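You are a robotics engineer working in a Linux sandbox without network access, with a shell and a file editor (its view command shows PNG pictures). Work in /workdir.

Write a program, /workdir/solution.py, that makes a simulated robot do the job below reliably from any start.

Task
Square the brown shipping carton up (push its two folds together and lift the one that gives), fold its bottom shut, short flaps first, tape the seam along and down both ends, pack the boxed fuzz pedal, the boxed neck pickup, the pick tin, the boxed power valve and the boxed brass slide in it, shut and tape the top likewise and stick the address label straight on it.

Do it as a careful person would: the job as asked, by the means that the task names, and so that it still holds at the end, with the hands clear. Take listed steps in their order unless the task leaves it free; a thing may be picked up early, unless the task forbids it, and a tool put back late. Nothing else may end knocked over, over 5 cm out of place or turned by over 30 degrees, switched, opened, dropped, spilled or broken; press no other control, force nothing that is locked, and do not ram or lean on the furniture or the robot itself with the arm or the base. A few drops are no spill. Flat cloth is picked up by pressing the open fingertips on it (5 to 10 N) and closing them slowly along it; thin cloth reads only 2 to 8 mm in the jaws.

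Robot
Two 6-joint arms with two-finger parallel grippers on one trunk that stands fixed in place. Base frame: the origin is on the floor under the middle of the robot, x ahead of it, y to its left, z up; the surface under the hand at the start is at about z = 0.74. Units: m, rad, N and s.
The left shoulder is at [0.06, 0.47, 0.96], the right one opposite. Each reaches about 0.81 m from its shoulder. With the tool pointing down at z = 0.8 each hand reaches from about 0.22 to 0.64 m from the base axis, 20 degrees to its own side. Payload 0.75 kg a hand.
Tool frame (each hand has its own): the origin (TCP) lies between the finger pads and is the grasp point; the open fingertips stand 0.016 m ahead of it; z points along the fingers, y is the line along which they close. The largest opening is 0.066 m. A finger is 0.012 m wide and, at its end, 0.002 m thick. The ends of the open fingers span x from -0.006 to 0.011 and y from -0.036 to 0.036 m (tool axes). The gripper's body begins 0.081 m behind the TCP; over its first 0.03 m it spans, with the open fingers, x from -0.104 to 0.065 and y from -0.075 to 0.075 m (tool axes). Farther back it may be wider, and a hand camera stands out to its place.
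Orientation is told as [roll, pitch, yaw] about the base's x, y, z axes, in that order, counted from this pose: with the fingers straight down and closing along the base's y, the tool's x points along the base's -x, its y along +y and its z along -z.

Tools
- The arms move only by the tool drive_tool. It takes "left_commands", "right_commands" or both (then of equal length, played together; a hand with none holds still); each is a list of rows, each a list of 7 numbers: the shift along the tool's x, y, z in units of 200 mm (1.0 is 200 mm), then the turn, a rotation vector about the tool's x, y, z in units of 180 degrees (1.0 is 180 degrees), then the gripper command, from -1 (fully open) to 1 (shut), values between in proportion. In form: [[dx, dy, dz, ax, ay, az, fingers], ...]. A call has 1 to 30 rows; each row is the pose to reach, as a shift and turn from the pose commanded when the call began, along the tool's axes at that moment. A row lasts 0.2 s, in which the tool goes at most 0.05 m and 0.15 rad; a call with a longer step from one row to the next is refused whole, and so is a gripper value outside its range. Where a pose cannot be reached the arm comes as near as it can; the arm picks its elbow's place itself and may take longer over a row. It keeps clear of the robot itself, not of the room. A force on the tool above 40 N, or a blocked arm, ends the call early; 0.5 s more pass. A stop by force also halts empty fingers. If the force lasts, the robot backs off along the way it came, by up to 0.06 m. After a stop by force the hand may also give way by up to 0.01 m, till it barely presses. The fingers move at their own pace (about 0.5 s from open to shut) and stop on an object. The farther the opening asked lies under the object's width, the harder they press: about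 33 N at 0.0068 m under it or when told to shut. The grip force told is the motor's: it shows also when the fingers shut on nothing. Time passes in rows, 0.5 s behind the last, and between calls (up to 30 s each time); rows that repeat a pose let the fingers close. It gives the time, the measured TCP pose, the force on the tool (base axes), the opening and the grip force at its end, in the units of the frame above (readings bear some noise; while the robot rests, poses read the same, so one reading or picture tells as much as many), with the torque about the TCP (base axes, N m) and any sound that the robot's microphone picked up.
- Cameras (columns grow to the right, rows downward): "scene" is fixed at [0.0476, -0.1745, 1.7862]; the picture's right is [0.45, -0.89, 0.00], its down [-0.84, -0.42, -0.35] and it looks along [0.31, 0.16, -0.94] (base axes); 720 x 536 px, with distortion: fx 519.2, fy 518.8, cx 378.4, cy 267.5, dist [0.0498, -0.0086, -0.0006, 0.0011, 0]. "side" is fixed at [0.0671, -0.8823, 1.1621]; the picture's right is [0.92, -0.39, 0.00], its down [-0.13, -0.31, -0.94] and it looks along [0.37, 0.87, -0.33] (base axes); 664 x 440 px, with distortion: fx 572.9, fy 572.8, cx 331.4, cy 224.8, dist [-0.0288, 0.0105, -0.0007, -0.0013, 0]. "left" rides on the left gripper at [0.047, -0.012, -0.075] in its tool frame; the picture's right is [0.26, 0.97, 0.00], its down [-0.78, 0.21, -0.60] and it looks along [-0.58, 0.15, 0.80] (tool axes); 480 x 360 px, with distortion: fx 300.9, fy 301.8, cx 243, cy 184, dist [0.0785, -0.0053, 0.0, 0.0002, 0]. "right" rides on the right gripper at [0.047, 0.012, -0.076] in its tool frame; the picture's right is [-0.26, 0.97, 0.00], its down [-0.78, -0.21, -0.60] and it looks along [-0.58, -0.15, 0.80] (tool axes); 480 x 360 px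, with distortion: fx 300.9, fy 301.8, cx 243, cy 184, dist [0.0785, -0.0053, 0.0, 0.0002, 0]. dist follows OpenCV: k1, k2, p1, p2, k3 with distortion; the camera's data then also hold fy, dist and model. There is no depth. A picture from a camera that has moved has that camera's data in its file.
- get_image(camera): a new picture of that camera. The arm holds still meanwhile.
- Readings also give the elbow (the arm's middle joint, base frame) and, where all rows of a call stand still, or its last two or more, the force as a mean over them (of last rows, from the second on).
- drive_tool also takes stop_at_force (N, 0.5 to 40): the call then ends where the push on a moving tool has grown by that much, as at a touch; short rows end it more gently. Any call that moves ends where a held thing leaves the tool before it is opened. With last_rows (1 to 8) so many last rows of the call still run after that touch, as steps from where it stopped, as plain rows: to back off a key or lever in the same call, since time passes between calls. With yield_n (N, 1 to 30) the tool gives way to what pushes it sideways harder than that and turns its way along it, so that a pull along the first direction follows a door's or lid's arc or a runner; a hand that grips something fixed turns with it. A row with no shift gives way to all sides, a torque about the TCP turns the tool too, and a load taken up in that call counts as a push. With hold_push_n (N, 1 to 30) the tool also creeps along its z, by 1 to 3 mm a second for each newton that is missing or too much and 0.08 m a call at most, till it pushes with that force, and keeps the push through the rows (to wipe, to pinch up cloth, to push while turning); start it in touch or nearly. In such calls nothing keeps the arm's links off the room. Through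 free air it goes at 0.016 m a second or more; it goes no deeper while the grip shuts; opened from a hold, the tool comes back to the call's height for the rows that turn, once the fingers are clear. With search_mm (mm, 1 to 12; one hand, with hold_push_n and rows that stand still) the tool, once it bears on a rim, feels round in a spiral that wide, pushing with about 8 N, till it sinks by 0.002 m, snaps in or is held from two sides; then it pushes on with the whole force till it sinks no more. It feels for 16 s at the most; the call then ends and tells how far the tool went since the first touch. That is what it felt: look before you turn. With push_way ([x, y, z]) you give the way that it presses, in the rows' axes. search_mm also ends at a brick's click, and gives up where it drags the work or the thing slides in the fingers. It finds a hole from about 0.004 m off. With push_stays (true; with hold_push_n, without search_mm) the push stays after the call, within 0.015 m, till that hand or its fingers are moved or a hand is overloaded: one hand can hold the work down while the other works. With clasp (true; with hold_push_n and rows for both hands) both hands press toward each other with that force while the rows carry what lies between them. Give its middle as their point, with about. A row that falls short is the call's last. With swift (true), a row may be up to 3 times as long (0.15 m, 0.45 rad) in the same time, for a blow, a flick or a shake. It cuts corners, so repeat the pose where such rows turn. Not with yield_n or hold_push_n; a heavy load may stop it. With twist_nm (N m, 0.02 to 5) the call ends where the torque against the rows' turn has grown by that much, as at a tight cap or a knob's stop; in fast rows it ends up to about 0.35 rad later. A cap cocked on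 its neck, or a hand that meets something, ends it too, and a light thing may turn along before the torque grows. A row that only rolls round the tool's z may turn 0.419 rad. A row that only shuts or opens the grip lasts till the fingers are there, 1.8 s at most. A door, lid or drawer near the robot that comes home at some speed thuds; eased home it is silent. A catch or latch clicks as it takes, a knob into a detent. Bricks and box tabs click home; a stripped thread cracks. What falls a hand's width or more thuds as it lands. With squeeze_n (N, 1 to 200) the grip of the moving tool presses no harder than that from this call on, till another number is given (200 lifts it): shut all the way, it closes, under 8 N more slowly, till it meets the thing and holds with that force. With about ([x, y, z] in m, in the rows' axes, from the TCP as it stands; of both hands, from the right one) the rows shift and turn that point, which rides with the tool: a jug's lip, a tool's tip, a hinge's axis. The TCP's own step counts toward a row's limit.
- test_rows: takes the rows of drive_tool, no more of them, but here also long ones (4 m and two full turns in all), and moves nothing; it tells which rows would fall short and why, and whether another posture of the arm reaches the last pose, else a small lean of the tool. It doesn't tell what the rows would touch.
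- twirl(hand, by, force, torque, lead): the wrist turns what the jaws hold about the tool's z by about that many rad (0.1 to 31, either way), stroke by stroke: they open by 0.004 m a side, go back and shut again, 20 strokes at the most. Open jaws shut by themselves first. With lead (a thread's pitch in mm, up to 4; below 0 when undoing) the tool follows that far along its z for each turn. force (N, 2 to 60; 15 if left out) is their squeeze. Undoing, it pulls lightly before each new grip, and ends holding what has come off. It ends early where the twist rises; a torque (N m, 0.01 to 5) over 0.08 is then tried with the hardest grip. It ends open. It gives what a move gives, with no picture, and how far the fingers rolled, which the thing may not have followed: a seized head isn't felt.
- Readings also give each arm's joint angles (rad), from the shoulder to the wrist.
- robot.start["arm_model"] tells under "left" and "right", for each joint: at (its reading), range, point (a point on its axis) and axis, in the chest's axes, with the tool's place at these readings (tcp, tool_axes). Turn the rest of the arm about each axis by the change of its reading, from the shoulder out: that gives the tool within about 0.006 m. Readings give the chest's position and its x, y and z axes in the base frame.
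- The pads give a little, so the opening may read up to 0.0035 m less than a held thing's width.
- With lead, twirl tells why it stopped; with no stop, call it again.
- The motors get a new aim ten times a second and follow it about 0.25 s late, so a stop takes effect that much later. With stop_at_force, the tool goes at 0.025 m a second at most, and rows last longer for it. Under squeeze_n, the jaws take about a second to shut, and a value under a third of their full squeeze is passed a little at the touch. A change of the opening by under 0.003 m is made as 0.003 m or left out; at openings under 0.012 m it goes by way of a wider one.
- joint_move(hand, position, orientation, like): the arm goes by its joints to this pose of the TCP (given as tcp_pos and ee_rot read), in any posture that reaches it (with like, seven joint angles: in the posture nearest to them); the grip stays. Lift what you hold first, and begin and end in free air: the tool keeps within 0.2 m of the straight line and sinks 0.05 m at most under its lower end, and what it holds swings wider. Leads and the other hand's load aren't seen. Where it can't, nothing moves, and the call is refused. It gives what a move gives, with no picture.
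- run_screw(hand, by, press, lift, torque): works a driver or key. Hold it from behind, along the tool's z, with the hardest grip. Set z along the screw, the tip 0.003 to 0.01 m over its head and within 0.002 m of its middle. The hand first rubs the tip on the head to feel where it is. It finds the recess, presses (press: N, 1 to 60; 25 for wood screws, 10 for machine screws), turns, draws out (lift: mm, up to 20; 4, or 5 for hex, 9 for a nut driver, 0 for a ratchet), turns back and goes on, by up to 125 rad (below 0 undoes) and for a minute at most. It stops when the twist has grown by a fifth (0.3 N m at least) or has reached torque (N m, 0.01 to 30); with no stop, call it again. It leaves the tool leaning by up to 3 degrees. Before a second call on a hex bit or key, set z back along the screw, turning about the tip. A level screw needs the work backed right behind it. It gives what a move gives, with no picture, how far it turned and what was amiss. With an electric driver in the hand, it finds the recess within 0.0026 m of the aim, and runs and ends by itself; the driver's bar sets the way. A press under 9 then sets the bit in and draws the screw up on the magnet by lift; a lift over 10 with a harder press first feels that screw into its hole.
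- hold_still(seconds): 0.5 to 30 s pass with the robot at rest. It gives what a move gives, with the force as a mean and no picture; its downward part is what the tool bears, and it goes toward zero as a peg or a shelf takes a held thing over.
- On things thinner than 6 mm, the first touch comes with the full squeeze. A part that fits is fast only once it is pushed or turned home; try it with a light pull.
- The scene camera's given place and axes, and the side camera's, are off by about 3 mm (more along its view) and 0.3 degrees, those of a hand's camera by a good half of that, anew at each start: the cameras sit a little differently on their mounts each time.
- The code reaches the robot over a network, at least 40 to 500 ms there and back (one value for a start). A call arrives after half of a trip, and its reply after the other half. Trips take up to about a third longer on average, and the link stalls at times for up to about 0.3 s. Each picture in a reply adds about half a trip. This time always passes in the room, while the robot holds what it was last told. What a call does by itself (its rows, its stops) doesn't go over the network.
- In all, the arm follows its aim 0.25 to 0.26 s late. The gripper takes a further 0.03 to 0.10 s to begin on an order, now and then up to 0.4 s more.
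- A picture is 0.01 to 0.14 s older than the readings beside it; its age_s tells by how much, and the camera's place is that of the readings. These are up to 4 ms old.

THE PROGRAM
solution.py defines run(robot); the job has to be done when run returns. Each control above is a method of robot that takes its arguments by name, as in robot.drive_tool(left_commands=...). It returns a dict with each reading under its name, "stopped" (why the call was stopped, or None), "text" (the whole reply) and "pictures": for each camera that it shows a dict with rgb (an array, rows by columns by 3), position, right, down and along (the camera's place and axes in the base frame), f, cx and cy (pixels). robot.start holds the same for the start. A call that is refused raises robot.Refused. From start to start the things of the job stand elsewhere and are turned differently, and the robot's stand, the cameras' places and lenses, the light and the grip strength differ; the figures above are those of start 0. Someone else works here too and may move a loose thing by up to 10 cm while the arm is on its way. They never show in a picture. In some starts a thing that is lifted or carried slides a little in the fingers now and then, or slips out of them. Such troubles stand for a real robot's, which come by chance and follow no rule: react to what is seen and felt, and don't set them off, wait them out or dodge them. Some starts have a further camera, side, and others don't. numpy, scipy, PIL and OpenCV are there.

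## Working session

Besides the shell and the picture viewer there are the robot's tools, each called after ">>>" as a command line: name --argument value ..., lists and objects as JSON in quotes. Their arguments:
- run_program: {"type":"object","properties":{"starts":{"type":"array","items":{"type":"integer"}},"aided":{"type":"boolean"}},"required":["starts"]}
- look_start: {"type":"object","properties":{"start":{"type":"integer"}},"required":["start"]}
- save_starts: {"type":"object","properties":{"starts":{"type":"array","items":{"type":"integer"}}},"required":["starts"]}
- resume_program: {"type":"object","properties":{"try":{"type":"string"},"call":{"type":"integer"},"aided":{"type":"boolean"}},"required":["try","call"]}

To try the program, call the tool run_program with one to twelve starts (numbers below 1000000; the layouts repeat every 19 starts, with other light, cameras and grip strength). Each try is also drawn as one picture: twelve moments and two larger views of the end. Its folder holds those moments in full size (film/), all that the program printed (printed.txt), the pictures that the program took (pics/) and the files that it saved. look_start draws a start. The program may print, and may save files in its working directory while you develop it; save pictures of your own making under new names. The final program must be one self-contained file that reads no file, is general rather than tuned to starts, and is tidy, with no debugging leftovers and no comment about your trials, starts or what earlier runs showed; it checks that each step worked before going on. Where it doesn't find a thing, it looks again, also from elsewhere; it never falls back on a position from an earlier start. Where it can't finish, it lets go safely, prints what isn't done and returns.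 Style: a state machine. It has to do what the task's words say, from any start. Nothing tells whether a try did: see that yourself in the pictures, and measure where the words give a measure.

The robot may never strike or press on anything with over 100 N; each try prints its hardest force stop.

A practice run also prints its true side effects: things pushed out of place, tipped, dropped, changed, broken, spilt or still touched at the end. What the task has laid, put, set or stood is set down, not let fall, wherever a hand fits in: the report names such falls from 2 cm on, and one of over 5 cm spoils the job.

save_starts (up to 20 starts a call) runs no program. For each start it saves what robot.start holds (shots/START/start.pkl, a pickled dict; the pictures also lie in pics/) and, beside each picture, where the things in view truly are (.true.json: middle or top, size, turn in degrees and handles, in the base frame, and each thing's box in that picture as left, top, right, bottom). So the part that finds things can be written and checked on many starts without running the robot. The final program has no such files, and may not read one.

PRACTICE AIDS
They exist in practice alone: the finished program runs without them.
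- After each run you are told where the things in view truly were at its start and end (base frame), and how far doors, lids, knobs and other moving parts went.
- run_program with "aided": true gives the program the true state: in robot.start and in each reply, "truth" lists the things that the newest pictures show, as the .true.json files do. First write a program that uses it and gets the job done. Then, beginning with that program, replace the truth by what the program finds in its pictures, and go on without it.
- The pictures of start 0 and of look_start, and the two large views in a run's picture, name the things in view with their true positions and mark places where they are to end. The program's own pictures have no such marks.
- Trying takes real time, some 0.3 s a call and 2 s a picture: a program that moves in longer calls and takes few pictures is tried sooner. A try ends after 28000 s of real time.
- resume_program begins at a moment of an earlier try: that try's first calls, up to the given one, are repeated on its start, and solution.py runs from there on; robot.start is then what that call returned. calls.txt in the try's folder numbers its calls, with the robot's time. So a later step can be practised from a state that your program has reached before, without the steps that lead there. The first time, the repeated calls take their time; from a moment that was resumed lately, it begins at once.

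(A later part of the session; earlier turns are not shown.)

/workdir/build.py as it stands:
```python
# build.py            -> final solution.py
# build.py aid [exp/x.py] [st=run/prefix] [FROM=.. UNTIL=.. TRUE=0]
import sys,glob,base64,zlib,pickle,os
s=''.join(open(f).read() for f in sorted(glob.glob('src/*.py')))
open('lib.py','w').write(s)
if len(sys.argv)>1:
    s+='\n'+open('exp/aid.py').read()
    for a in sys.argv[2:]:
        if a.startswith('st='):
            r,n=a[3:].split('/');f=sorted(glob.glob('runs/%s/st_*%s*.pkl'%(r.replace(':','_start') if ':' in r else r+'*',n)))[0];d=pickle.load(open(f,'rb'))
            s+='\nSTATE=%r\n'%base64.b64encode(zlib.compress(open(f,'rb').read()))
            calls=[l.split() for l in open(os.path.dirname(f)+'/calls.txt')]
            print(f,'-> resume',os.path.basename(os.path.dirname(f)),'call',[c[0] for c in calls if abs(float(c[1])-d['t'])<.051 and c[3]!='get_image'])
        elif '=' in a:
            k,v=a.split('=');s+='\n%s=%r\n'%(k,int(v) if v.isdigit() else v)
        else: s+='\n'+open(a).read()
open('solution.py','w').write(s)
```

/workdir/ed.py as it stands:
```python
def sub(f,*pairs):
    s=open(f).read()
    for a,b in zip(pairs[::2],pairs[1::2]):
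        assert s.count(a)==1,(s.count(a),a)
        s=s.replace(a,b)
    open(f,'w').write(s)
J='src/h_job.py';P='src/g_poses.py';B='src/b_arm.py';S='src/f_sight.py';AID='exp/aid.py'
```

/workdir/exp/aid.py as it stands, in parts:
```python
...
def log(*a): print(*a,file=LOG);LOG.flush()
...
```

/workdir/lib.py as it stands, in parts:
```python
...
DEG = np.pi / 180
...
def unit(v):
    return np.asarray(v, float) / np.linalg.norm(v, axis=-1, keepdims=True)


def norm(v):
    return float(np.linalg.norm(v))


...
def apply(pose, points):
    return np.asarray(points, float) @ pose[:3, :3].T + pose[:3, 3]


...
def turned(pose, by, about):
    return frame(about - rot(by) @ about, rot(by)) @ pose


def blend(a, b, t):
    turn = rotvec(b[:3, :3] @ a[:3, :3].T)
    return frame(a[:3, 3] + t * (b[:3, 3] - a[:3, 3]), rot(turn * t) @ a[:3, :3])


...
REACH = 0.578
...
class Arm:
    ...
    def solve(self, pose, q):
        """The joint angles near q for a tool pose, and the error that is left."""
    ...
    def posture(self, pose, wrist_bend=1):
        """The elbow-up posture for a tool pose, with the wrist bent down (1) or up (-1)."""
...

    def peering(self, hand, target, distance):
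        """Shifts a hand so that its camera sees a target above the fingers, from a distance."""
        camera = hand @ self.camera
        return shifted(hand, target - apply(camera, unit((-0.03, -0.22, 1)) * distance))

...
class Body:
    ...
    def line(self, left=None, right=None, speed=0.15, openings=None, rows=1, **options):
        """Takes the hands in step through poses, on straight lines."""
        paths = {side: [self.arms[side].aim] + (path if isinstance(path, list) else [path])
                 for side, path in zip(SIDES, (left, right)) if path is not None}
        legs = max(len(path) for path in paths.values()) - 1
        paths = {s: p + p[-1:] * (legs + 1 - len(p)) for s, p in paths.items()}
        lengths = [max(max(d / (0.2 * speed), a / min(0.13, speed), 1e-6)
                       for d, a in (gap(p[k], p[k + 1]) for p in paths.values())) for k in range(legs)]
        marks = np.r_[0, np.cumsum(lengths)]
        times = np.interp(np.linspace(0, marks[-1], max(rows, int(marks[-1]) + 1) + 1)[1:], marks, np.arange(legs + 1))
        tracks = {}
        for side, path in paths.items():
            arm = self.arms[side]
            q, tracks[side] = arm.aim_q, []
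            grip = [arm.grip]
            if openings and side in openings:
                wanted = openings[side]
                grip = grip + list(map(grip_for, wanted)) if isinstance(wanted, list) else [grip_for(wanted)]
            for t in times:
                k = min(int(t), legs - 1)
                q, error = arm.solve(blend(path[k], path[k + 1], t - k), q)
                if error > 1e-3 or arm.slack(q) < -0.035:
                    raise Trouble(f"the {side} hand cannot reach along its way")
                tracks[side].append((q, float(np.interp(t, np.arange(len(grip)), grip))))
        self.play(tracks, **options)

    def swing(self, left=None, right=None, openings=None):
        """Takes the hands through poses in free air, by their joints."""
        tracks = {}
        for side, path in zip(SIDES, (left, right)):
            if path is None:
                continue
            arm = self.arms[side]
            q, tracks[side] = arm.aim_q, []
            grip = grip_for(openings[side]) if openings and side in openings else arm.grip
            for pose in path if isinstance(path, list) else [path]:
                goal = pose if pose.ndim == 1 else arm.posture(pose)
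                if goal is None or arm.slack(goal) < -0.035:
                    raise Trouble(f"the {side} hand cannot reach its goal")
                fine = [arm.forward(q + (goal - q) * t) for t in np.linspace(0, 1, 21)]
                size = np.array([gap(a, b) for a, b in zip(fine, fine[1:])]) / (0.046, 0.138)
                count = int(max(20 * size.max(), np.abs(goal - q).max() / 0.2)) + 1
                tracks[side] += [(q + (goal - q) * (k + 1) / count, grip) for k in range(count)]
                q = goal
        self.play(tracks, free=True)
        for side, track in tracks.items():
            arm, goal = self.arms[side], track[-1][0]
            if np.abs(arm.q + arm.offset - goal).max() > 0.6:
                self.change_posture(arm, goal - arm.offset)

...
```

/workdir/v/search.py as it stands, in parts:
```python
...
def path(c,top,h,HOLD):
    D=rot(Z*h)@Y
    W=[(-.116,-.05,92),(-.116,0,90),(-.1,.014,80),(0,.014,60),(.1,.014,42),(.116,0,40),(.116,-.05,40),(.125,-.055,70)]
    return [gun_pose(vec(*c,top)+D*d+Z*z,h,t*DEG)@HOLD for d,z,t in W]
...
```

```bash
cd /workdir; python3 - <<'E'
from ed import *
sub(B,'''    def peering(self''','''    def eased(self, pose):
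        """Leans a hand that is just out of reach toward the shoulder, about the point that it works with."""
        point, shoulder = apply(pose, self.point), self.points[1]
        for _ in range(30):
            wrist = apply(pose, (0, 0, -0.2))
            if norm(wrist - shoulder) < REACH:
                break
            pose = turned(pose, unit(np.cross(wrist - point, shoulder - point)) * DEG / 2, point)
        return pose

    def peering(self''',
'''arm.solve(blend(path[k], path[k + 1], t - k), q)''','''arm.solve(arm.eased(blend(path[k], path[k + 1], t - k)), q)''',
'''else arm.posture(pose)''','''else arm.posture(arm.eased(pose))''')
E
python3 build.py aid; RACK=1 SRC=0 python3 dry.py 4 8 | cut -c1-200;  SRC=0 python3 dry.py 1 3 5 7 9 10 11 12 14 15 16 17 18| grep -v labelT | cut -c1-200
```

```text
start 4 [0.48  0.322] dry ok: 825 s, 372 calls
    true_up r-slack- 0@894
    set_upright r-rail-gun 4@859
    labelT r-finger-feeder -0@1139; hands 1@1164
start 8 [0.43  0.422] dry ok: 834 s, 372 calls
    true_up r-slack- 5@892
    set_upright r-rail-gun 4@859; r-cam-gun 1@863
    labelT r-finger-feeder -0@1139; hands 1@1164
start 1 [0.43  0.272] dry ok: 698 s, 313 calls
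start 3 [0.43  0.322] dry ok: 697 s, 313 calls
    set_upright r-rail-gun 4@859
start 5 [0.33  0.372] dry ok: 697 s, 313 calls
    tape r-d405-platform 1@1001
    set_upright r-rail-gun 4@859
    tapeT r-d405-platform 1@1001
start 7 [0.43  0.272] dry ok: 697 s, 313 calls
start 9 [0.33  0.272] dry ok: 696 s, 313 calls
    centre r-finger-gun 0@781
    tape r-d405-platform 1@1001
    tapeT r-d405-platform 1@1001
start 10 [0.43  0.372] dry ok: 697 s, 313 calls
    set_upright r-rail-gun 4@859
start 11 [0.43  0.272] dry ok: 696 s, 313 calls
start 12 [0.33  0.272] dry ok: 696 s, 313 calls
    tape r-d405-platform 1@1001
    tapeT r-d405-platform 1@1001
start 14 [0.43  0.322] dry ok: 697 s, 313 calls
    set_upright r-rail-gun 4@859
start 15 [0.33  0.272] dry ok: 696 s, 313 calls
    tape r-d405-platform 1@1001
    tapeT r-d405-platform 1@1001
start 16 [0.33  0.372] dry ok: 697 s, 313 calls
    centre l-q4 17@781
    tape r-d405-platform 1@1001
    set_upright r-rail-gun 4@859
    tapeT r-d405-platform 1@1001
start 17 [0.43  0.422] dry ok: 708 s, 313 calls
    set_upright r-rail-gun 4@859
start 18 [0.43  0.422] dry ok: 708 s, 313 calls
    set_upright r-rail-gun 4@859
```

>>> run_program --starts '[0,2,4,8,13,16]' --aided true

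```text
start 0: the program ran to its end; ended at 299 s after 191 calls; force stops 0; side effects: mo carton back bottom is still touched; mo carton front bottom is still touched; mo gun is still touched; picture: runs/073_start0/film.png
truly, at the start (base frame, m): brown shipping carton middle [0.329, 0.079, 0.742], turned -97.0 degrees; boxed fuzz pedal middle [0.415, 0.357, 0.768], turned -88.0 degrees; brown shipping carton inside top [0.285, 0.085, 0.813], turned -97.0 degrees; boxed neck pickup middle [0.332, 0.362, 0.759], turned -93.0 degrees; pick tin middle [0.25, 0.372, 0.754], turned -85.0 degrees; boxed power valve middle [0.395, 0.259, 0.762], turned 1.0 degrees; boxed brass slide middle [0.265, 0.27, 0.759], turned -4.0 degrees; address label middle [0.262, -0.4, 0.815], turned -90.0 degrees; label feeder middle [0.3, -0.4, 0.777], turned -90.0 degrees; blue tour t-shirt middle [0.541, -0.537, 0.786], its own corners (two of the hem, then the upper outer ends) [[0.584, -0.438, 0.742], [0.565, -0.47, 0.741], [0.502, -0.44, 0.771], [0.515, -0.441, 0.744]], the middle of its top edge [0.52, -0.595, 0.819], 12% lying open; order tray middle [0.33, 0.322, 0.746], turned -90.0 degrees; red tape gun middle [0.328, -0.246, 0.769], turned 6.0 degrees; patch plug middle [0.448, 0.466, 0.75], turned -90.0 degrees; patch plug middle [0.448, 0.506, 0.75], turned -90.0 degrees; brown shipping carton left bottom flap middle [0.251, 0.119, 0.748], turned to 0.0 degrees (shut 90.0, open 0.0); brown shipping carton left wall middle [0.333, 0.109, 0.748], turned to 2.0 degrees (shut 90.0, open 0.0)
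truly, at the end (base frame, m): brown shipping carton middle [0.347, -0.067, 0.861], turned -23.0 degrees; boxed fuzz pedal middle [0.415, 0.357, 0.768], turned -88.0 degrees; brown shipping carton inside top [0.375, 0.0, 0.906], turned -23.0 degrees; boxed neck pickup middle [0.332, 0.362, 0.759], turned -93.0 degrees; pick tin middle [0.25, 0.372, 0.754], turned -85.0 degrees; boxed power valve middle [0.395, 0.259, 0.762], turned 1.0 degrees; boxed brass slide middle [0.265, 0.27, 0.759], turned -4.0 degrees; address label middle [0.262, -0.4, 0.815], turned -90.0 degrees; brown shipping carton left bottom flap middle [0.316, 0.022, 0.908], turned to 90.0 degrees (shut 90.0, open 0.0); brown shipping carton left wall middle [0.284, 0.037, 0.861], turned to 87.2 degrees (shut 90.0, open 0.0); red tape gun middle [0.499, 0.018, 1.01], turned 77.0 degrees; brown shipping carton front bottom flap middle [0.361, -0.034, 0.912], turned to 90.3 degrees (shut 90.0, open 0.0); brown shipping carton back bottom flap middle [0.395, 0.03, 0.912], turned to 90.3 degrees (shut 90.0, open 0.0); brown shipping carton back wall middle [0.408, 0.063, 0.861], turned to 92.8 degrees (shut 90.0, open 0.0); brown shipping carton left top flap middle [0.284, 0.037, 0.779], turned to 0.0 degrees (shut 90.0, open 0.0); brown shipping carton right bottom flap middle [0.439, -0.026, 0.908], turned to 90.0 degrees (shut 90.0, open 0.0)
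truly, parts that move: brown shipping carton left bottom flap turns from 90 (shut) to 0 (open) degrees: 0 at the start, 0 to 111.1 on the way, 90 at the end; brown shipping carton left wall turns from 90 (shut) to 0 (open) degrees: 2 at the start, 2 to 135 on the way, 87.2 at the end; brown shipping carton left top flap turns from 90 (shut) to 0 (open) degrees: 0 at the start, 0 to 0 on the way, 0 at the end; brown shipping carton back top flap turns from 90 (shut) to 0 (open) degrees: 0 at the start, 0 to 0 on the way, 0 at the end; brown shipping carton right top flap turns from 90 (shut) to 0 (open) degrees: -0 at the start, -0 to -0 on the way, -0 at the end; brown shipping carton front top flap turns from 90 (shut) to 0 (open) degrees: 0 at the start, -0.2 to 1.1 on the way, 1 at the end; brown shipping carton right wall turns from 90 (shut) to 0 (open) degrees: 2 at the start, 2 to 135 on the way, 87.2 at the end; brown shipping carton back wall turns from 90 (shut) to 0 (open) degrees: 178 at the start, 45 to 178 on the way, 92.8 at the end
TROUBLE the tape does not take [('tape', 1052), ('lay', 1044)]
  @ 191  backB=90 backW=93 frontB=90 leftB=90 leftW=87 rightB=90 | [0.347, -0.067, 0.861] -23.0 90

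start 2: the program ran to its end; ended at 317 s after 212 calls; force stops 0; side effects: none; picture: runs/073_start2/film.png
truly, at the start (base frame, m): brown shipping carton middle [0.337, -0.022, 0.742], turned -77.0 degrees; boxed fuzz pedal middle [0.465, 0.257, 0.768], turned -88.0 degrees; brown shipping carton inside top [0.294, -0.033, 0.813], turned -77.0 degrees; boxed neck pickup middle [0.382, 0.262, 0.759], turned -93.0 degrees; pick tin middle [0.3, 0.272, 0.754], turned -85.0 degrees; boxed power valve middle [0.445, 0.159, 0.762], turned 1.0 degrees; boxed brass slide middle [0.315, 0.17, 0.759], turned -4.0 degrees; address label middle [0.312, -0.5, 0.815], turned -90.0 degrees; order tray middle [0.38, 0.222, 0.746], turned -90.0 degrees; brown shipping carton left top flap middle [0.41, 0.026, 0.748], turned to 0.0 degrees (shut 90.0, open 0.0); brown shipping carton left wall middle [0.33, 0.007, 0.748], turned to 2.0 degrees (shut 90.0, open 0.0); brown shipping carton front top flap middle [0.421, -0.002, 0.742], turned to 0.0 degrees (shut 90.0, open 0.0); patch plug middle [0.498, 0.366, 0.75], turned -90.0 degrees; brown shipping carton left bottom flap middle [0.25, -0.012, 0.748], turned to 0.0 degrees (shut 90.0, open 0.0); brown shipping carton front bottom flap middle [0.253, -0.042, 0.742], turned to 0.0 degrees (shut 90.0, open 0.0); patch plug middle [0.498, 0.406, 0.75], turned -90.0 degrees
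truly, at the end (base frame, m): brown shipping carton middle [0.427, -0.011, 0.843], turned -97.0 degrees; boxed fuzz pedal middle [0.465, 0.257, 0.768], turned -88.0 degrees; boxed neck pickup middle [0.382, 0.262, 0.759], turned -93.0 degrees; pick tin middle [0.3, 0.272, 0.754], turned -85.0 degrees; boxed power valve middle [0.443, 0.183, 0.762], turned -23.0 degrees; boxed brass slide middle [0.315, 0.17, 0.759], turned -4.0 degrees; address label middle [0.312, -0.5, 0.815], turned -90.0 degrees; brown shipping carton left wall middle [0.419, -0.077, 0.945], turned to 87.2 degrees (shut 90.0, open 0.0); brown shipping carton left bottom flap middle [0.371, -0.072, 0.91], turned to 87.9 degrees (shut 90.0, open 0.0); brown shipping carton back bottom flap middle [0.324, -0.143, 0.844], turned to -0.3 degrees (shut 90.0, open 0.0); brown shipping carton back wall middle [0.41, -0.153, 0.844], turned to 92.8 degrees (shut 90.0, open 0.0); brown shipping carton left top flap middle [0.501, -0.087, 0.945], turned to 0.3 degrees (shut 90.0, open 0.0); brown shipping carton back top flap middle [0.495, -0.164, 0.844], turned to 0.7 degrees (shut 90.0, open 0.0); brown shipping carton front bottom flap middle [0.342, -0.014, 0.844], turned to 22.0 degrees (shut 90.0, open 0.0); red tape gun middle [0.403, -0.344, 0.769], turned -1.0 degrees; order tray middle [0.38, 0.222, 0.746], turned -90.0 degrees
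truly, parts that move: brown shipping carton left top flap turns from 90 (shut) to 0 (open) degrees: 0 at the start, 0 to 0.3 on the way, 0.3 at the end; brown shipping carton left wall turns from 90 (shut) to 0 (open) degrees: 2 at the start, 2 to 103.6 on the way, 87.2 at the end; brown shipping carton front top flap turns from 90 (shut) to 0 (open) degrees: 0 at the start, 0 to 0.7 on the way, 0.7 at the end; brown shipping carton left bottom flap turns from 90 (shut) to 0 (open) degrees: 0 at the start, 0 to 110.4 on the way, 87.9 at the end; brown shipping carton front bottom flap turns from 90 (shut) to 0 (open) degrees: 0 at the start, -1.5 to 75.1 on the way, 22 at the end; brown shipping carton back bottom flap turns from 90 (shut) to 0 (open) degrees: 0 at the start, -1.4 to 0 on the way, -0.3 at the end; brown shipping carton back wall turns from 90 (shut) to 0 (open) degrees: 178 at the start, 45 to 178 on the way, 92.8 at the end; brown shipping carton right bottom flap turns from 90 (shut) to 0 (open) degrees: -0 at the start, -0 to 111.3 on the way, 75.6 at the end
TROUBLE the left hand cannot reach its goal [('true_up', 904), ('turn', 891)]
  @ 212  backT=1 backW=93 frontB=22 leftB=88 leftW=87 | [0.427, -0.011, 0.843] -97.0 87

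start 4: the program ran to its end; ended at 400 s after 263 calls; force stops 0; side effects: mo carton back bottom is still touched; mo carton front bottom is still touched; mo gun is still touched; picture: runs/073_start4/film.png
truly, at the start (base frame, m): brown shipping carton middle [0.488, 0.078, 0.742], turned -85.0 degrees; boxed fuzz pedal middle [0.565, 0.357, 0.768], turned -88.0 degrees; brown shipping carton inside top [0.444, 0.074, 0.813], turned -85.0 degrees; boxed neck pickup middle [0.482, 0.362, 0.759], turned -93.0 degrees; pick tin middle [0.4, 0.372, 0.754], turned -85.0 degrees; boxed power valve middle [0.545, 0.259, 0.762], turned 1.0 degrees; boxed brass slide middle [0.415, 0.27, 0.759], turned -4.0 degrees; address label middle [0.412, -0.4, 0.815], turned -90.0 degrees; brown shipping carton left bottom flap middle [0.403, 0.1, 0.748], turned to 0.0 degrees (shut 90.0, open 0.0); order tray middle [0.48, 0.322, 0.746], turned -90.0 degrees; brown shipping carton front bottom flap middle [0.402, 0.07, 0.742], turned to 0.0 degrees (shut 90.0, open 0.0); brown shipping carton left wall middle [0.485, 0.108, 0.748], turned to 2.0 degrees (shut 90.0, open 0.0); brown shipping carton back bottom flap middle [0.414, -0.07, 0.751], turned to 0.0 degrees (shut 90.0, open 0.0); brown shipping carton left top flap middle [0.567, 0.115, 0.748], turned to 0.0 degrees (shut 90.0, open 0.0); brown shipping carton back wall middle [0.5, -0.062, 0.751], turned to 178.0 degrees (shut 90.0, open 0.0); brown shipping carton front top flap middle [0.574, 0.085, 0.742], turned to 0.0 degrees (shut 90.0, open 0.0)
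truly, at the end (base frame, m): brown shipping carton middle [0.393, -0.069, 0.861], turned -24.0 degrees; boxed fuzz pedal middle [0.565, 0.357, 0.768], turned -88.0 degrees; brown shipping carton inside top [0.422, -0.004, 0.906], turned -24.0 degrees; boxed neck pickup middle [0.482, 0.362, 0.759], turned -93.0 degrees; pick tin middle [0.4, 0.372, 0.754], turned -85.0 degrees; boxed power valve middle [0.545, 0.259, 0.762], turned 1.0 degrees; boxed brass slide middle [0.415, 0.27, 0.759], turned -4.0 degrees; address label middle [0.412, -0.4, 0.815], turned -90.0 degrees; brown shipping carton left bottom flap middle [0.364, 0.02, 0.908], turned to 90.0 degrees (shut 90.0, open 0.0); red tape gun middle [0.573, -0.052, 1.022], turned 3.0 degrees; brown shipping carton left wall middle [0.332, 0.036, 0.861], turned to 87.2 degrees (shut 90.0, open 0.0); brown shipping carton front bottom flap middle [0.407, -0.037, 0.912], turned to 90.3 degrees (shut 90.0, open 0.0); brown shipping carton back bottom flap middle [0.442, 0.027, 0.912], turned to 90.3 degrees (shut 90.0, open 0.0); brown shipping carton back wall middle [0.457, 0.059, 0.861], turned to 92.8 degrees (shut 90.0, open 0.0); brown shipping carton right bottom flap middle [0.486, -0.03, 0.908], turned to 90.0 degrees (shut 90.0, open 0.0); brown shipping carton left top flap middle [0.332, 0.036, 0.779], turned to 0.0 degrees (shut 90.0, open 0.0)
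truly, parts that move: brown shipping carton left bottom flap turns from 90 (shut) to 0 (open) degrees: 0 at the start, 0 to 117.4 on the way, 90 at the end; brown shipping carton front bottom flap turns from 90 (shut) to 0 (open) degrees: 0 at the start, 0 to 90.3 on the way, 90.3 at the end; brown shipping carton left wall turns from 90 (shut) to 0 (open) degrees: 2 at the start, 2 to 102.7 on the way, 87.2 at the end; brown shipping carton back bottom flap turns from 90 (shut) to 0 (open) degrees: 0 at the start, 0 to 90.3 on the way, 90.3 at the end; brown shipping carton left top flap turns from 90 (shut) to 0 (open) degrees: 0 at the start, 0 to 0 on the way, 0 at the end; brown shipping carton back wall turns from 90 (shut) to 0 (open) degrees: 178 at the start, 45 to 178 on the way, 92.8 at the end; brown shipping carton front top flap turns from 90 (shut) to 0 (open) degrees: 0 at the start, -0.5 to 1.8 on the way, 1.8 at the end; brown shipping carton right bottom flap turns from 90 (shut) to 0 (open) degrees: -0 at the start, -0 to 114.8 on the way, 90 at the end
TROUBLE the tape does not take [('tape', 1052), ('lay', 1044)]
  @ 263  backB=90 backW=93 frontB=90 leftB=90 leftW=87 rightB=90 | [0.393, -0.069, 0.861] -24.0 90

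start 8: the program ran to its end; ended at 725 s after 490 calls; force stops 0; side effects: mo carton back top is still touched; mo carton front top is still touched; mo gun is still touched; picture: runs/073_start8/film.png
truly, at the start (base frame, m): brown shipping carton middle [0.403, 0.162, 0.742], turned -70.0 degrees; boxed fuzz pedal middle [0.515, 0.457, 0.768], turned -88.0 degrees; brown shipping carton inside top [0.361, 0.147, 0.813], turned -70.0 degrees; boxed neck pickup middle [0.432, 0.462, 0.759], turned -93.0 degrees; pick tin middle [0.35, 0.472, 0.754], turned -85.0 degrees; boxed power valve middle [0.495, 0.359, 0.762], turned 1.0 degrees; boxed brass slide middle [0.365, 0.37, 0.759], turned -4.0 degrees; address label middle [0.362, -0.3, 0.815], turned -90.0 degrees; brown shipping carton back bottom flap middle [0.368, 0.001, 0.751], turned to 0.0 degrees (shut 90.0, open 0.0); brown shipping carton back wall middle [0.45, 0.03, 0.751], turned to 178.0 degrees (shut 90.0, open 0.0); brown shipping carton front bottom flap middle [0.322, 0.133, 0.742], turned to 0.0 degrees (shut 90.0, open 0.0); red tape gun middle [0.43, -0.147, 0.769], turned 6.0 degrees; brown shipping carton left bottom flap middle [0.315, 0.163, 0.748], turned to 0.0 degrees (shut 90.0, open 0.0); brown shipping carton back top flap middle [0.531, 0.059, 0.751], turned to 0.0 degrees (shut 90.0, open 0.0); brown shipping carton left wall middle [0.393, 0.19, 0.748], turned to 2.0 degrees (shut 90.0, open 0.0); order tray middle [0.43, 0.422, 0.746], turned -90.0 degrees
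truly, at the end (base frame, m): brown shipping carton middle [0.413, 0.104, 0.792], turned -28.0 degrees; address label middle [0.362, -0.3, 0.815], turned -90.0 degrees; brown shipping carton left top flap middle [0.323, 0.071, 0.839], turned to 90.0 degrees (shut 90.0, open 0.0); brown shipping carton left wall middle [0.291, 0.087, 0.792], turned to 88.5 degrees (shut 90.0, open 0.0); red tape gun middle [0.384, 0.042, 1.007], turned 5.0 degrees; brown shipping carton front top flap middle [0.397, 0.072, 0.843], turned to 90.3 degrees (shut 90.0, open 0.0); brown shipping carton back top flap middle [0.366, 0.007, 0.843], turned to 90.3 degrees (shut 90.0, open 0.0); brown shipping carton back wall middle [0.349, -0.025, 0.792], turned to 91.5 degrees (shut 90.0, open 0.0); brown shipping carton front bottom flap middle [0.397, 0.072, 0.742], turned to 90.0 degrees (shut 90.0, open 0.0); brown shipping carton right top flap middle [0.44, 0.008, 0.839], turned to 90.0 degrees (shut 90.0, open 0.0); brown shipping carton right wall middle [0.471, -0.008, 0.792], turned to 88.5 degrees (shut 90.0, open 0.0); order tray middle [0.43, 0.422, 0.746], turned -90.0 degrees; label feeder middle [0.4, -0.3, 0.777], turned -90.0 degrees
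truly, parts that move: brown shipping carton back bottom flap turns from 90 (shut) to 0 (open) degrees: 0 at the start, -1.5 to 90.3 on the way, 90 at the end; brown shipping carton back wall turns from 90 (shut) to 0 (open) degrees: 178 at the start, 45 to 178 on the way, 91.5 at the end; brown shipping carton front bottom flap turns from 90 (shut) to 0 (open) degrees: 0 at the start, -1.4 to 90.3 on the way, 90 at the end; brown shipping carton left bottom flap turns from 90 (shut) to 0 (open) degrees: 0 at the start, 0 to 119.9 on the way, 89.7 at the end; brown shipping carton back top flap turns from 90 (shut) to 0 (open) degrees: 0 at the start, -66.6 to 90.3 on the way, 90.3 at the end; brown shipping carton left wall turns from 90 (shut) to 0 (open) degrees: 2 at the start, 2 to 101.9 on the way, 88.5 at the end; brown shipping carton left top flap turns from 90 (shut) to 0 (open) degrees: 0 at the start, 0 to 99.9 on the way, 90 at the end; brown shipping carton front top flap turns from 90 (shut) to 0 (open) degrees: 0 at the start, -71.4 to 90.3 on the way, 90.3 at the end
TROUBLE the tape does not take [('tape', 1055), ('lay', 1044)]
  @ 490  backT=90 backW=92 frontB=90 frontT=90 leftB=90 leftT=90 leftW=88 rightT=90 rightW=88 | [0.413, 0.104, 0.792] -28.0 90

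start 13: the program ran to its end; ended at 471 s after 292 calls; force stops 0; side effects: mo carton back bottom is still touched; mo carton front bottom is still touched; mo gun is still touched; picture: runs/073_start13/film.png
truly, at the start (base frame, m): brown shipping carton middle [0.441, -0.011, 0.742], turned -88.0 degrees; boxed fuzz pedal middle [0.515, 0.257, 0.768], turned -88.0 degrees; brown shipping carton inside top [0.396, -0.012, 0.813], turned -88.0 degrees; boxed neck pickup middle [0.432, 0.262, 0.759], turned -93.0 degrees; pick tin middle [0.35, 0.272, 0.754], turned -85.0 degrees; boxed power valve middle [0.495, 0.159, 0.762], turned 1.0 degrees; boxed brass slide middle [0.365, 0.17, 0.759], turned -4.0 degrees; address label middle [0.362, -0.5, 0.815], turned -90.0 degrees; brown shipping carton back bottom flap middle [0.358, -0.153, 0.751], turned to 0.0 degrees (shut 90.0, open 0.0); order tray middle [0.43, 0.222, 0.746], turned -90.0 degrees; brown shipping carton back wall middle [0.445, -0.151, 0.751], turned to 178.0 degrees (shut 90.0, open 0.0); brown shipping carton front bottom flap middle [0.354, -0.013, 0.742], turned to 0.0 degrees (shut 90.0, open 0.0); brown shipping carton left bottom flap middle [0.357, 0.017, 0.748], turned to 0.0 degrees (shut 90.0, open 0.0); brown shipping carton left wall middle [0.44, 0.019, 0.748], turned to 2.0 degrees (shut 90.0, open 0.0); brown shipping carton back top flap middle [0.531, -0.148, 0.751], turned to 0.0 degrees (shut 90.0, open 0.0); brown shipping carton front top flap middle [0.527, -0.009, 0.742], turned to 0.0 degrees (shut 90.0, open 0.0)
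truly, at the end (base frame, m): brown shipping carton middle [0.342, -0.103, 0.863], turned -25.0 degrees; boxed fuzz pedal middle [0.515, 0.257, 0.768], turned -88.0 degrees; brown shipping carton inside top [0.371, -0.038, 0.908], turned -25.0 degrees; boxed neck pickup middle [0.432, 0.262, 0.759], turned -93.0 degrees; pick tin middle [0.35, 0.272, 0.754], turned -85.0 degrees; boxed power valve middle [0.495, 0.16, 0.762], turned 1.0 degrees; boxed brass slide middle [0.365, 0.17, 0.759], turned -4.0 degrees; address label middle [0.362, -0.5, 0.815], turned -90.0 degrees; brown shipping carton left bottom flap middle [0.313, -0.013, 0.909], turned to 90.0 degrees (shut 90.0, open 0.0); brown shipping carton left wall middle [0.282, 0.003, 0.861], turned to 87.2 degrees (shut 90.0, open 0.0); red tape gun middle [0.452, -0.075, 1.049], turned -23.0 degrees; brown shipping carton front bottom flap middle [0.356, -0.07, 0.913], turned to 90.3 degrees (shut 90.0, open 0.0); brown shipping carton back bottom flap middle [0.392, -0.008, 0.913], turned to 90.3 degrees (shut 90.0, open 0.0); brown shipping carton back wall middle [0.408, 0.024, 0.863], turned to 92.8 degrees (shut 90.0, open 0.0); brown shipping carton left top flap middle [0.284, 0.003, 0.779], turned to 0.0 degrees (shut 90.0, open 0.0); brown shipping carton right bottom flap middle [0.435, -0.065, 0.911], turned to 90.0 degrees (shut 90.0, open 0.0)
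truly, parts that move: brown shipping carton back bottom flap turns from 90 (shut) to 0 (open) degrees: 0 at the start, -1 to 90.3 on the way, 90.3 at the end; brown shipping carton back wall turns from 90 (shut) to 0 (open) degrees: 178 at the start, 45 to 178 on the way, 92.8 at the end; brown shipping carton front bottom flap turns from 90 (shut) to 0 (open) degrees: 0 at the start, 0 to 90.4 on the way, 90.3 at the end; brown shipping carton left bottom flap turns from 90 (shut) to 0 (open) degrees: 0 at the start, 0 to 117.5 on the way, 90 at the end; brown shipping carton left wall turns from 90 (shut) to 0 (open) degrees: 2 at the start, 2 to 102.2 on the way, 87.2 at the end; brown shipping carton back top flap turns from 90 (shut) to 0 (open) degrees: 0 at the start, 0 to 1.4 on the way, 1.1 at the end; brown shipping carton front top flap turns from 90 (shut) to 0 (open) degrees: 0 at the start, -1.1 to 2.7 on the way, 2.7 at the end; brown shipping carton right bottom flap turns from 90 (shut) to 0 (open) degrees: -0 at the start, -0 to 120.5 on the way, 90 at the end
TROUBLE the tape does not take [('tape', 1055), ('lay', 1044)]
  @ 292  backB=90 backW=93 frontB=90 leftB=90 leftW=87 rightB=90 | [0.342, -0.103, 0.863] -25.0 90

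start 16: the program ran to its end; ended at 456 s after 257 calls; force stops 0; side effects: none; picture: runs/073_start16/film.png
truly, at the start (base frame, m): brown shipping carton middle [0.267, 0.125, 0.742], turned -73.0 degrees; boxed fuzz pedal middle [0.415, 0.407, 0.768], turned -88.0 degrees; brown shipping carton inside top [0.224, 0.113, 0.813], turned -73.0 degrees; boxed neck pickup middle [0.332, 0.412, 0.759], turned -93.0 degrees; pick tin middle [0.25, 0.422, 0.754], turned -85.0 degrees; boxed power valve middle [0.395, 0.309, 0.762], turned 1.0 degrees; boxed brass slide middle [0.265, 0.32, 0.759], turned -4.0 degrees; address label middle [0.262, -0.35, 0.815], turned -90.0 degrees; brown shipping carton back wall middle [0.307, -0.009, 0.751], turned to 178.0 degrees (shut 90.0, open 0.0); brown shipping carton back bottom flap middle [0.224, -0.033, 0.751], turned to 0.0 degrees (shut 90.0, open 0.0); brown shipping carton back top flap middle [0.39, 0.016, 0.751], turned to 0.0 degrees (shut 90.0, open 0.0); brown shipping carton left wall middle [0.258, 0.154, 0.748], turned to 2.0 degrees (shut 90.0, open 0.0); brown shipping carton front bottom flap middle [0.184, 0.101, 0.742], turned to 0.0 degrees (shut 90.0, open 0.0); brown shipping carton front top flap middle [0.349, 0.15, 0.742], turned to 0.0 degrees (shut 90.0, open 0.0); brown shipping carton left bottom flap middle [0.179, 0.131, 0.748], turned to 0.0 degrees (shut 90.0, open 0.0); brown shipping carton left top flap middle [0.337, 0.178, 0.748], turned to 0.0 degrees (shut 90.0, open 0.0)
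truly, at the end (base frame, m): brown shipping carton middle [0.309, 0.002, 0.861], turned -90.0 degrees; boxed fuzz pedal middle [0.415, 0.407, 0.768], turned -88.0 degrees; brown shipping carton inside top [0.381, 0.001, 0.906], turned -90.0 degrees; boxed neck pickup middle [0.332, 0.412, 0.759], turned -93.0 degrees; pick tin middle [0.25, 0.422, 0.754], turned -85.0 degrees; boxed power valve middle [0.395, 0.309, 0.762], turned 1.0 degrees; boxed brass slide middle [0.265, 0.32, 0.759], turned -4.0 degrees; address label middle [0.262, -0.35, 0.815], turned -90.0 degrees; brown shipping carton right bottom flap middle [0.382, -0.068, 0.913], turned to 82.3 degrees (shut 90.0, open 0.0); brown shipping carton left bottom flap middle [0.38, 0.065, 0.91], turned to 87.9 degrees (shut 90.0, open 0.0); brown shipping carton left wall middle [0.381, 0.101, 0.861], turned to 87.8 degrees (shut 90.0, open 0.0); brown shipping carton right wall middle [0.381, -0.103, 0.861], turned to 87.8 degrees (shut 90.0, open 0.0); brown shipping carton front bottom flap middle [0.33, 0.002, 0.941], turned to 36.0 degrees (shut 90.0, open 0.0); brown shipping carton back bottom flap middle [0.453, -0.004, 0.948], turned to -0.1 degrees (shut 90.0, open 0.0); label feeder middle [0.3, -0.35, 0.777], turned -90.0 degrees; red tape gun middle [0.357, -0.211, 0.769], turned -1.0 degrees
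truly, parts that move: brown shipping carton back wall turns from 90 (shut) to 0 (open) degrees: 178 at the start, 45 to 178 on the way, 92.2 at the end; brown shipping carton back bottom flap turns from 90 (shut) to 0 (open) degrees: 0 at the start, -0.4 to 0 on the way, -0.1 at the end; brown shipping carton back top flap turns from 90 (shut) to 0 (open) degrees: 0 at the start, 0 to 0 on the way, 0 at the end; brown shipping carton left wall turns from 90 (shut) to 0 (open) degrees: 2 at the start, 2 to 135 on the way, 87.8 at the end; brown shipping carton front bottom flap turns from 90 (shut) to 0 (open) degrees: 0 at the start, -0.7 to 71.7 on the way, 36 at the end; brown shipping carton front top flap turns from 90 (shut) to 0 (open) degrees: 0 at the start, -0.1 to 1.2 on the way, -0.1 at the end; brown shipping carton left bottom flap turns from 90 (shut) to 0 (open) degrees: 0 at the start, 0 to 113.7 on the way, 87.9 at the end; brown shipping carton left top flap turns from 90 (shut) to 0 (open) degrees: 0 at the start, 0 to 0 on the way, 0 at the end
TOO OFTEN fold_short
```

```bash
cd /workdir; cat > sm.sh <<'E'
for d in runs/$1*; do echo "## $d"; grep -h "^==\|  carton\|heldgun\|TROUBLE\|TOO\|MOVED" $d/log.txt | grep -v "== inspect" | sed -e "s/{'name.*'centre'//" -e "s/'size.*'yaw'//" -e "s/'foot_top.*}//" -e 's/ off.*//' -e 's/  */ /g' -e 's/0\.\([0-9]\)/.\1/g' -e 's/\. / /g' -e 's/ carton//' -e 's/\[ *-*0 -*0 -*0 -*0\.\]//' -e 's/\[0 0 0 0\]//'| awk '/^==/{printf "\n%s:",$2;next}{printf "%s",$0}' | tail -n ${2:-40} | cut -c1-230 | paste -sd'|' ; done
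E
bash sm.sh 073
```

```text
## runs/073_start0
|survey: tube [.32 .008] -7 2 |centre: tube [.325 .016] -1 2 |square: tube [ .312 -.014] -9 78 |stand_up: bottom [.368 .005] -2 89 |fold_short: bottom [.369 .011] -3 88 [43 -0 88 84.]|fold_long: bottom [.362 .006] -7 87 [52 44 89 88.]|turn_to_tape: bottom [ .378 -0 ] 67 87 [52 44 89 88.]|tape: heldgun : [.522, -.116, 1.107], : 65.0, 'tilt': 135, [ .509 -.165 1.109]TROUBLE the tape does not take [('tape', 1052), ('lay', 1044)]
## runs/073_start13
|survey: tube [ .444 -.083] 2 2 |centre: tube [ .348 -.083] -1 2 |square: tube [ .347 -.115] -1 79 |stand_up: bottom [ .377 -.033] 1 88 |fold_short: bottom [.397 .035] -2 88 [36 -0 88 82.]|true_up: bottom [ .376 -.033] 1 88 [35 -0 88 82.]|fold_short: bottom [.406 .043] -1 87 [35 -0 88 81.]|true_up: bottom [ .378 -.034] 0 87 [35 -0 88 81.]|fold_short: bottom [.395 .041] -13 88 [37 -0 88 82.]|true_up: bottom [ .376 -.033] -1 87 [36 -0 88 82.]|fold_long: bottom [ .373 -.039] -6 87 [53 46 89 88.]|turn_to_tape: bottom [ .38 -.035] 65 87 [53 45 89 88.]|tape: heldgun : [.505, -.203, 1.102], : 35.0, 'tilt': 93, [ .506 -.207 1.111]TROUBLE the tape does not take [('tape', 1055), ('lay', 1044)]
## runs/073_start16
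|survey: tube [.288 .056] 17 2 |centre: tube [.322 .066] 2 2 |square: tube [.318 .045] 2 79 |stand_up: bottom [.374 .002] 3 87 |fold_short: bottom [.4 .081] 1 87 [32 -0 88 80.]|true_up: bottom [.382 .001] 1 87 [32 -0 88 80.]|fold_short: bottom [.397 .1 ] 14 87 [32 -0 88 80.]|true_up: bottom [ .383 -.001] 0 87 [32 -0 88 80.]|fold_short: bottom [.395 .059] 2 88 [36 -0 88 82.]|true_up: bottom [ .381 -.002] 1 88 [36 -0 88 82.]|fold_short: bottom [.403 .073] 1 88 [36 -0 88 82.]|true_up: bottom [ .381 -.001] 0 88 [36 -0 88 82.]TOO OFTEN fold_short
## runs/073_start2
|survey: tube [ .353 -.092] 13 2 |centre: tube [ .337 -.087] 4 2 |centre: tube [ .332 -.086] 1 2 |square: tube [ .33 -.111] 0 78 |stand_up: tube [ .437 -.035] 0 68 |stand_up: bottom [ .351 -.031] 5 73 [ 0 0 -0 1.]|true_up: bottom [ .387 -.033] -7 89 [ 0 0 -0 1.]|fold_short: bottom [.376 .039] -12 88 [35 -1 88 82.]|true_up: bottom [ .378 -.029] -2 88 [34 -1 88 82.]|fold_short: bottom [.311 .102] -88 89 [21 -1 88 78.]|true_up: bottom [ .498 -.023] -7 87 [22 -0 88 78.]|true_up:TROUBLE the left hand cannot reach its goal [('true_up', 904), ('turn', 891)]
## runs/073_start4
|survey: tube [.494 .006] 5 2 |centre: tube [.408 .014] -1 2 |centre: tube [.397 .016] 0 2 |square: tube [ .396 -.004] 1 78 |stand_up: bottom [ .411 -0 ] 11 78 |true_up: bottom [.418 .003] -1 89 [ 1 -0 0 -0.]|fold_short: bottom [.414 .085] -14 87 [34 0 88 81.]|true_up: bottom [ .423 -0 ] 1 87 [34 0 88 81.]|fold_short: bottom [.429 .021] 0 88 [44 0 88 84.]|true_up: bottom [ .423 -.001] 1 87 [44 0 88 83.]|fold_long: bottom [ .422 -.008] -4 87 [53 45 89 88.]|turn_to_tape: bottom [ .425 -.003] 66 87 [53 45 89 88.]|tape: heldgun : [.56, -.16, 1.119], : 5.0, 'tilt': 91, [ .553 -.167 1.11 ]TROUBLE the tape does not take [('tape', 1052), ('lay', 1044)]
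## runs/073_start8
|survey: tube [.428 .094] 20 2 |centre: tube [.366 .108] 4 2 |centre: tube [.349 .114] 0 2 |square: tube [.345 .075] -1 78 |stand_up: bottom [.367 .043] -1 89 |fold_short: bottom [.367 .035] -5 87 [43 -1 88 83.]|fold_long: bottom [.365 .029] -9 87 [53 45 89 88.]|turn_to_tape: bottom [.38 .041] 65 87 [53 45 89 88.]|tape: heldgun : [.504, -.131, 1.106], : 5.0, 'tilt': 95, [ .506 -.129 1.112] bottom [.379 .036] 66 87 [90 90 90 90.]|turn_back: bottom [.378 .042] 4 87 [90 90 90 90.]|lay_down: side [.387 .043] 1 87 |set_upright: top [.336 .059] 0 93 [ 1 1 0 -0.]|spread: top [.335 .056] 0 93 [-31 -34 0 -0.]|pack: top [.327 .052] -5 93 [-31 -34 0 -0.]|pack: top [.324 .05 ] -6 93 [-31 -34 0 -0.]|pack: top [.33 .049] -7 93 [-31 -34 0 -0.]|pack: top [.329 .049] -7 93 [-31 -34 0 -0.]|pack: top [.333 .048] -7 93 [-31 -34 0 -0.]|fold_short: top [.338 .053] -11 92 [ 44 -34 85 88.]|true_up: top [.325 .05 ] -7 91 [ 43 -25 84 87.]|fold_long: top [.325 .05 ] -7 92 [52 44 87 88.]|turn_to_tape: top [.381 .04 ] 62 91 [52 43 87 88.]|tape: heldgun : [.495, -.137, 1.107], : 41.0, 'tilt': 94, [ .497 -.136 1.112]TROUBLE the tape does not take [('tape', 1055), ('lay', 1044)]
```

```bash
cd /workdir; cat > lg.sh <<'E'
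# lg.sh run:start state occurrence [from to]
awk -v s="$2" -v n="${3:-1}" '/^==/{on=0; if($2==s && ++c==n) on=1} on' runs/${1/:/_start}/log.txt | sed -e 's/  */ /g' -e 's/0\.\([0-9]\)/.\1/g' -e 's/\[ /[/g' -e 's/ \]/]/g' -e 's/^ //' -e 's/the commanded pose.*//' | cut -d' ' -f1,3- | sed -n "${4:-1},${5:-999}p" | cut -c1-150
E
bash lg.sh 073:16 fold_short 1 9; bash lg.sh 073:0 fold_short 1 14; grep -n "fork_near_flap(46)" solution.py
```

```text
100 fold_short:935 | l[.295 .068 .959] e[-3 2 -2] F[-2 4 -1] g.0300 
101 fold_short:937 | l[.298 .067 .959] e[-1 1 -1] F[-3 4 -1] g.0300 
102 fold_short:937 | l[.298 .066 .959] e[0 0 -1] F[-3 3 0] g.0300 
103 fold_short:937 | l[.3 .065 .96] e[1 0 0] F[4 -4 0] g.0300 
104 fold_short:940 | l[.3 .066 .91] e[1 0 1] F[1 -2 5] g.0300 
105 fold_short:941 | l[.293 .063 .908] e[-5 -3 0] F[-4 2 3] g.0145 
106 fold_short:943 | l[.297 .065 .908] e[-2 -1 -2] F[-3 2 4] g.0059 
107 fold_short:944 | l[.299 .065 .911] e[1 -1 2] F[-5 3 7] g.0053 
108 fold_short:946 | r[.35 -.052 .993] e[-1 -2 0] F[-4 -5 -2] g.0319 
109 fork_near_flap:960 | r[.351 -.05 .992] e[0 0 0] F[-4 -4 -1] g.0319 
110 fork_near_flap:961 | r[.353 -.048 .961] e[1 1 0] F[1 0 2] g.0319 
111 fork_near_flap:962 | r[.353 -.05 .947] e[-1 -1 -7] F[0 1 5] g.0141 
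112 fork_near_flap:963 | r[.355 -.05 .944] e[1 0 -3] F[-1 -1 8] g.0143 
113 fork_near_flap:963 | r[.356 -.05 .943] e[2 0 -1] F[-1 -2 10] g.0143 
114 fold_short:949 | l[.298 .064 .917] e[3 -2 3] F[6 -3 -1] g.0202 
115 fold_short:950 | l[.3 .072 .92] e[-7 -6 -4] F[0 -7 -8] g.0208 
116 fold_short:951 | l[.35 .12 .957] e[0 0 -2] F[0 -1 -1] g.0202 
117 fold_short:952 | r[.369 -.04 .935] e[-2 8 23] F[-6 -6 26] g.0164 
118 fold_short:953 | l[.35 .161 1.001] e[0 1 2] F[6 -3 -1] g.0204 | r[.36 -.121 1.014] e[2 -2 0] F[5 4 1] g.0204 
105 fold_short:944 | l[.301 .074 .911] e[3 -1 1] F[-4 2 6] g.0046 
106 fold_short:946 | r[.339 -.043 .99] e[-2 1 -2] F[-4 -4 -3] g.0321 
107 fork_near_flap:960 | r[.342 -.045 .992] e[1 -1 0] F[0 0 -2] g.0321 
108 fork_near_flap:960 | r[.343 -.044 .993] e[2 1 0] F[5 5 1] g.0321 
109 fork_near_flap:960 | r[.341 -.044 .993] e[0 0 0] F[-1 -1 -2] g.0321 
110 fork_near_flap:961 | r[.34 -.045 .961] e[-1 -1 0] F[1 0 2] g.0321 
111 fork_near_flap:962 | r[.341 -.046 .947] e[-2 -1 -7] F[1 2 4] g.0144 
112 fork_near_flap:963 | r[.343 -.046 .945] e[-1 -1 -2] F[1 1 8] g.0148 
113 fork_near_flap:963 | r[.343 -.046 .943] e[0 -1 -1] F[-1 -3 10] g.0150 
114 fold_short:949 | l[.299 .073 .917] e[5 -2 2] F[6 -4 -1] g.0197 
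115 fold_short:950 | l[.303 .08 .922] e[-4 -6 -2] F[-2 -4 -7] g.0203 
116 fold_short:951 | l[.357 .124 .96] e[2 0 1] F[-6 2 0] g.0197 
117 fold_short:952 | r[.355 -.041 .914] e[-5 4 2] F[-1 3 14] g.0141 
118 fold_short:953 | l[.357 .164 1.] e[3 -1 1] F[6 -2 -2] g.0197 | r[.341 -.115 1.015] e[-1 -1 1] F[4 4 1] g.0202 
948:        self.fork_near_flap(46)
```

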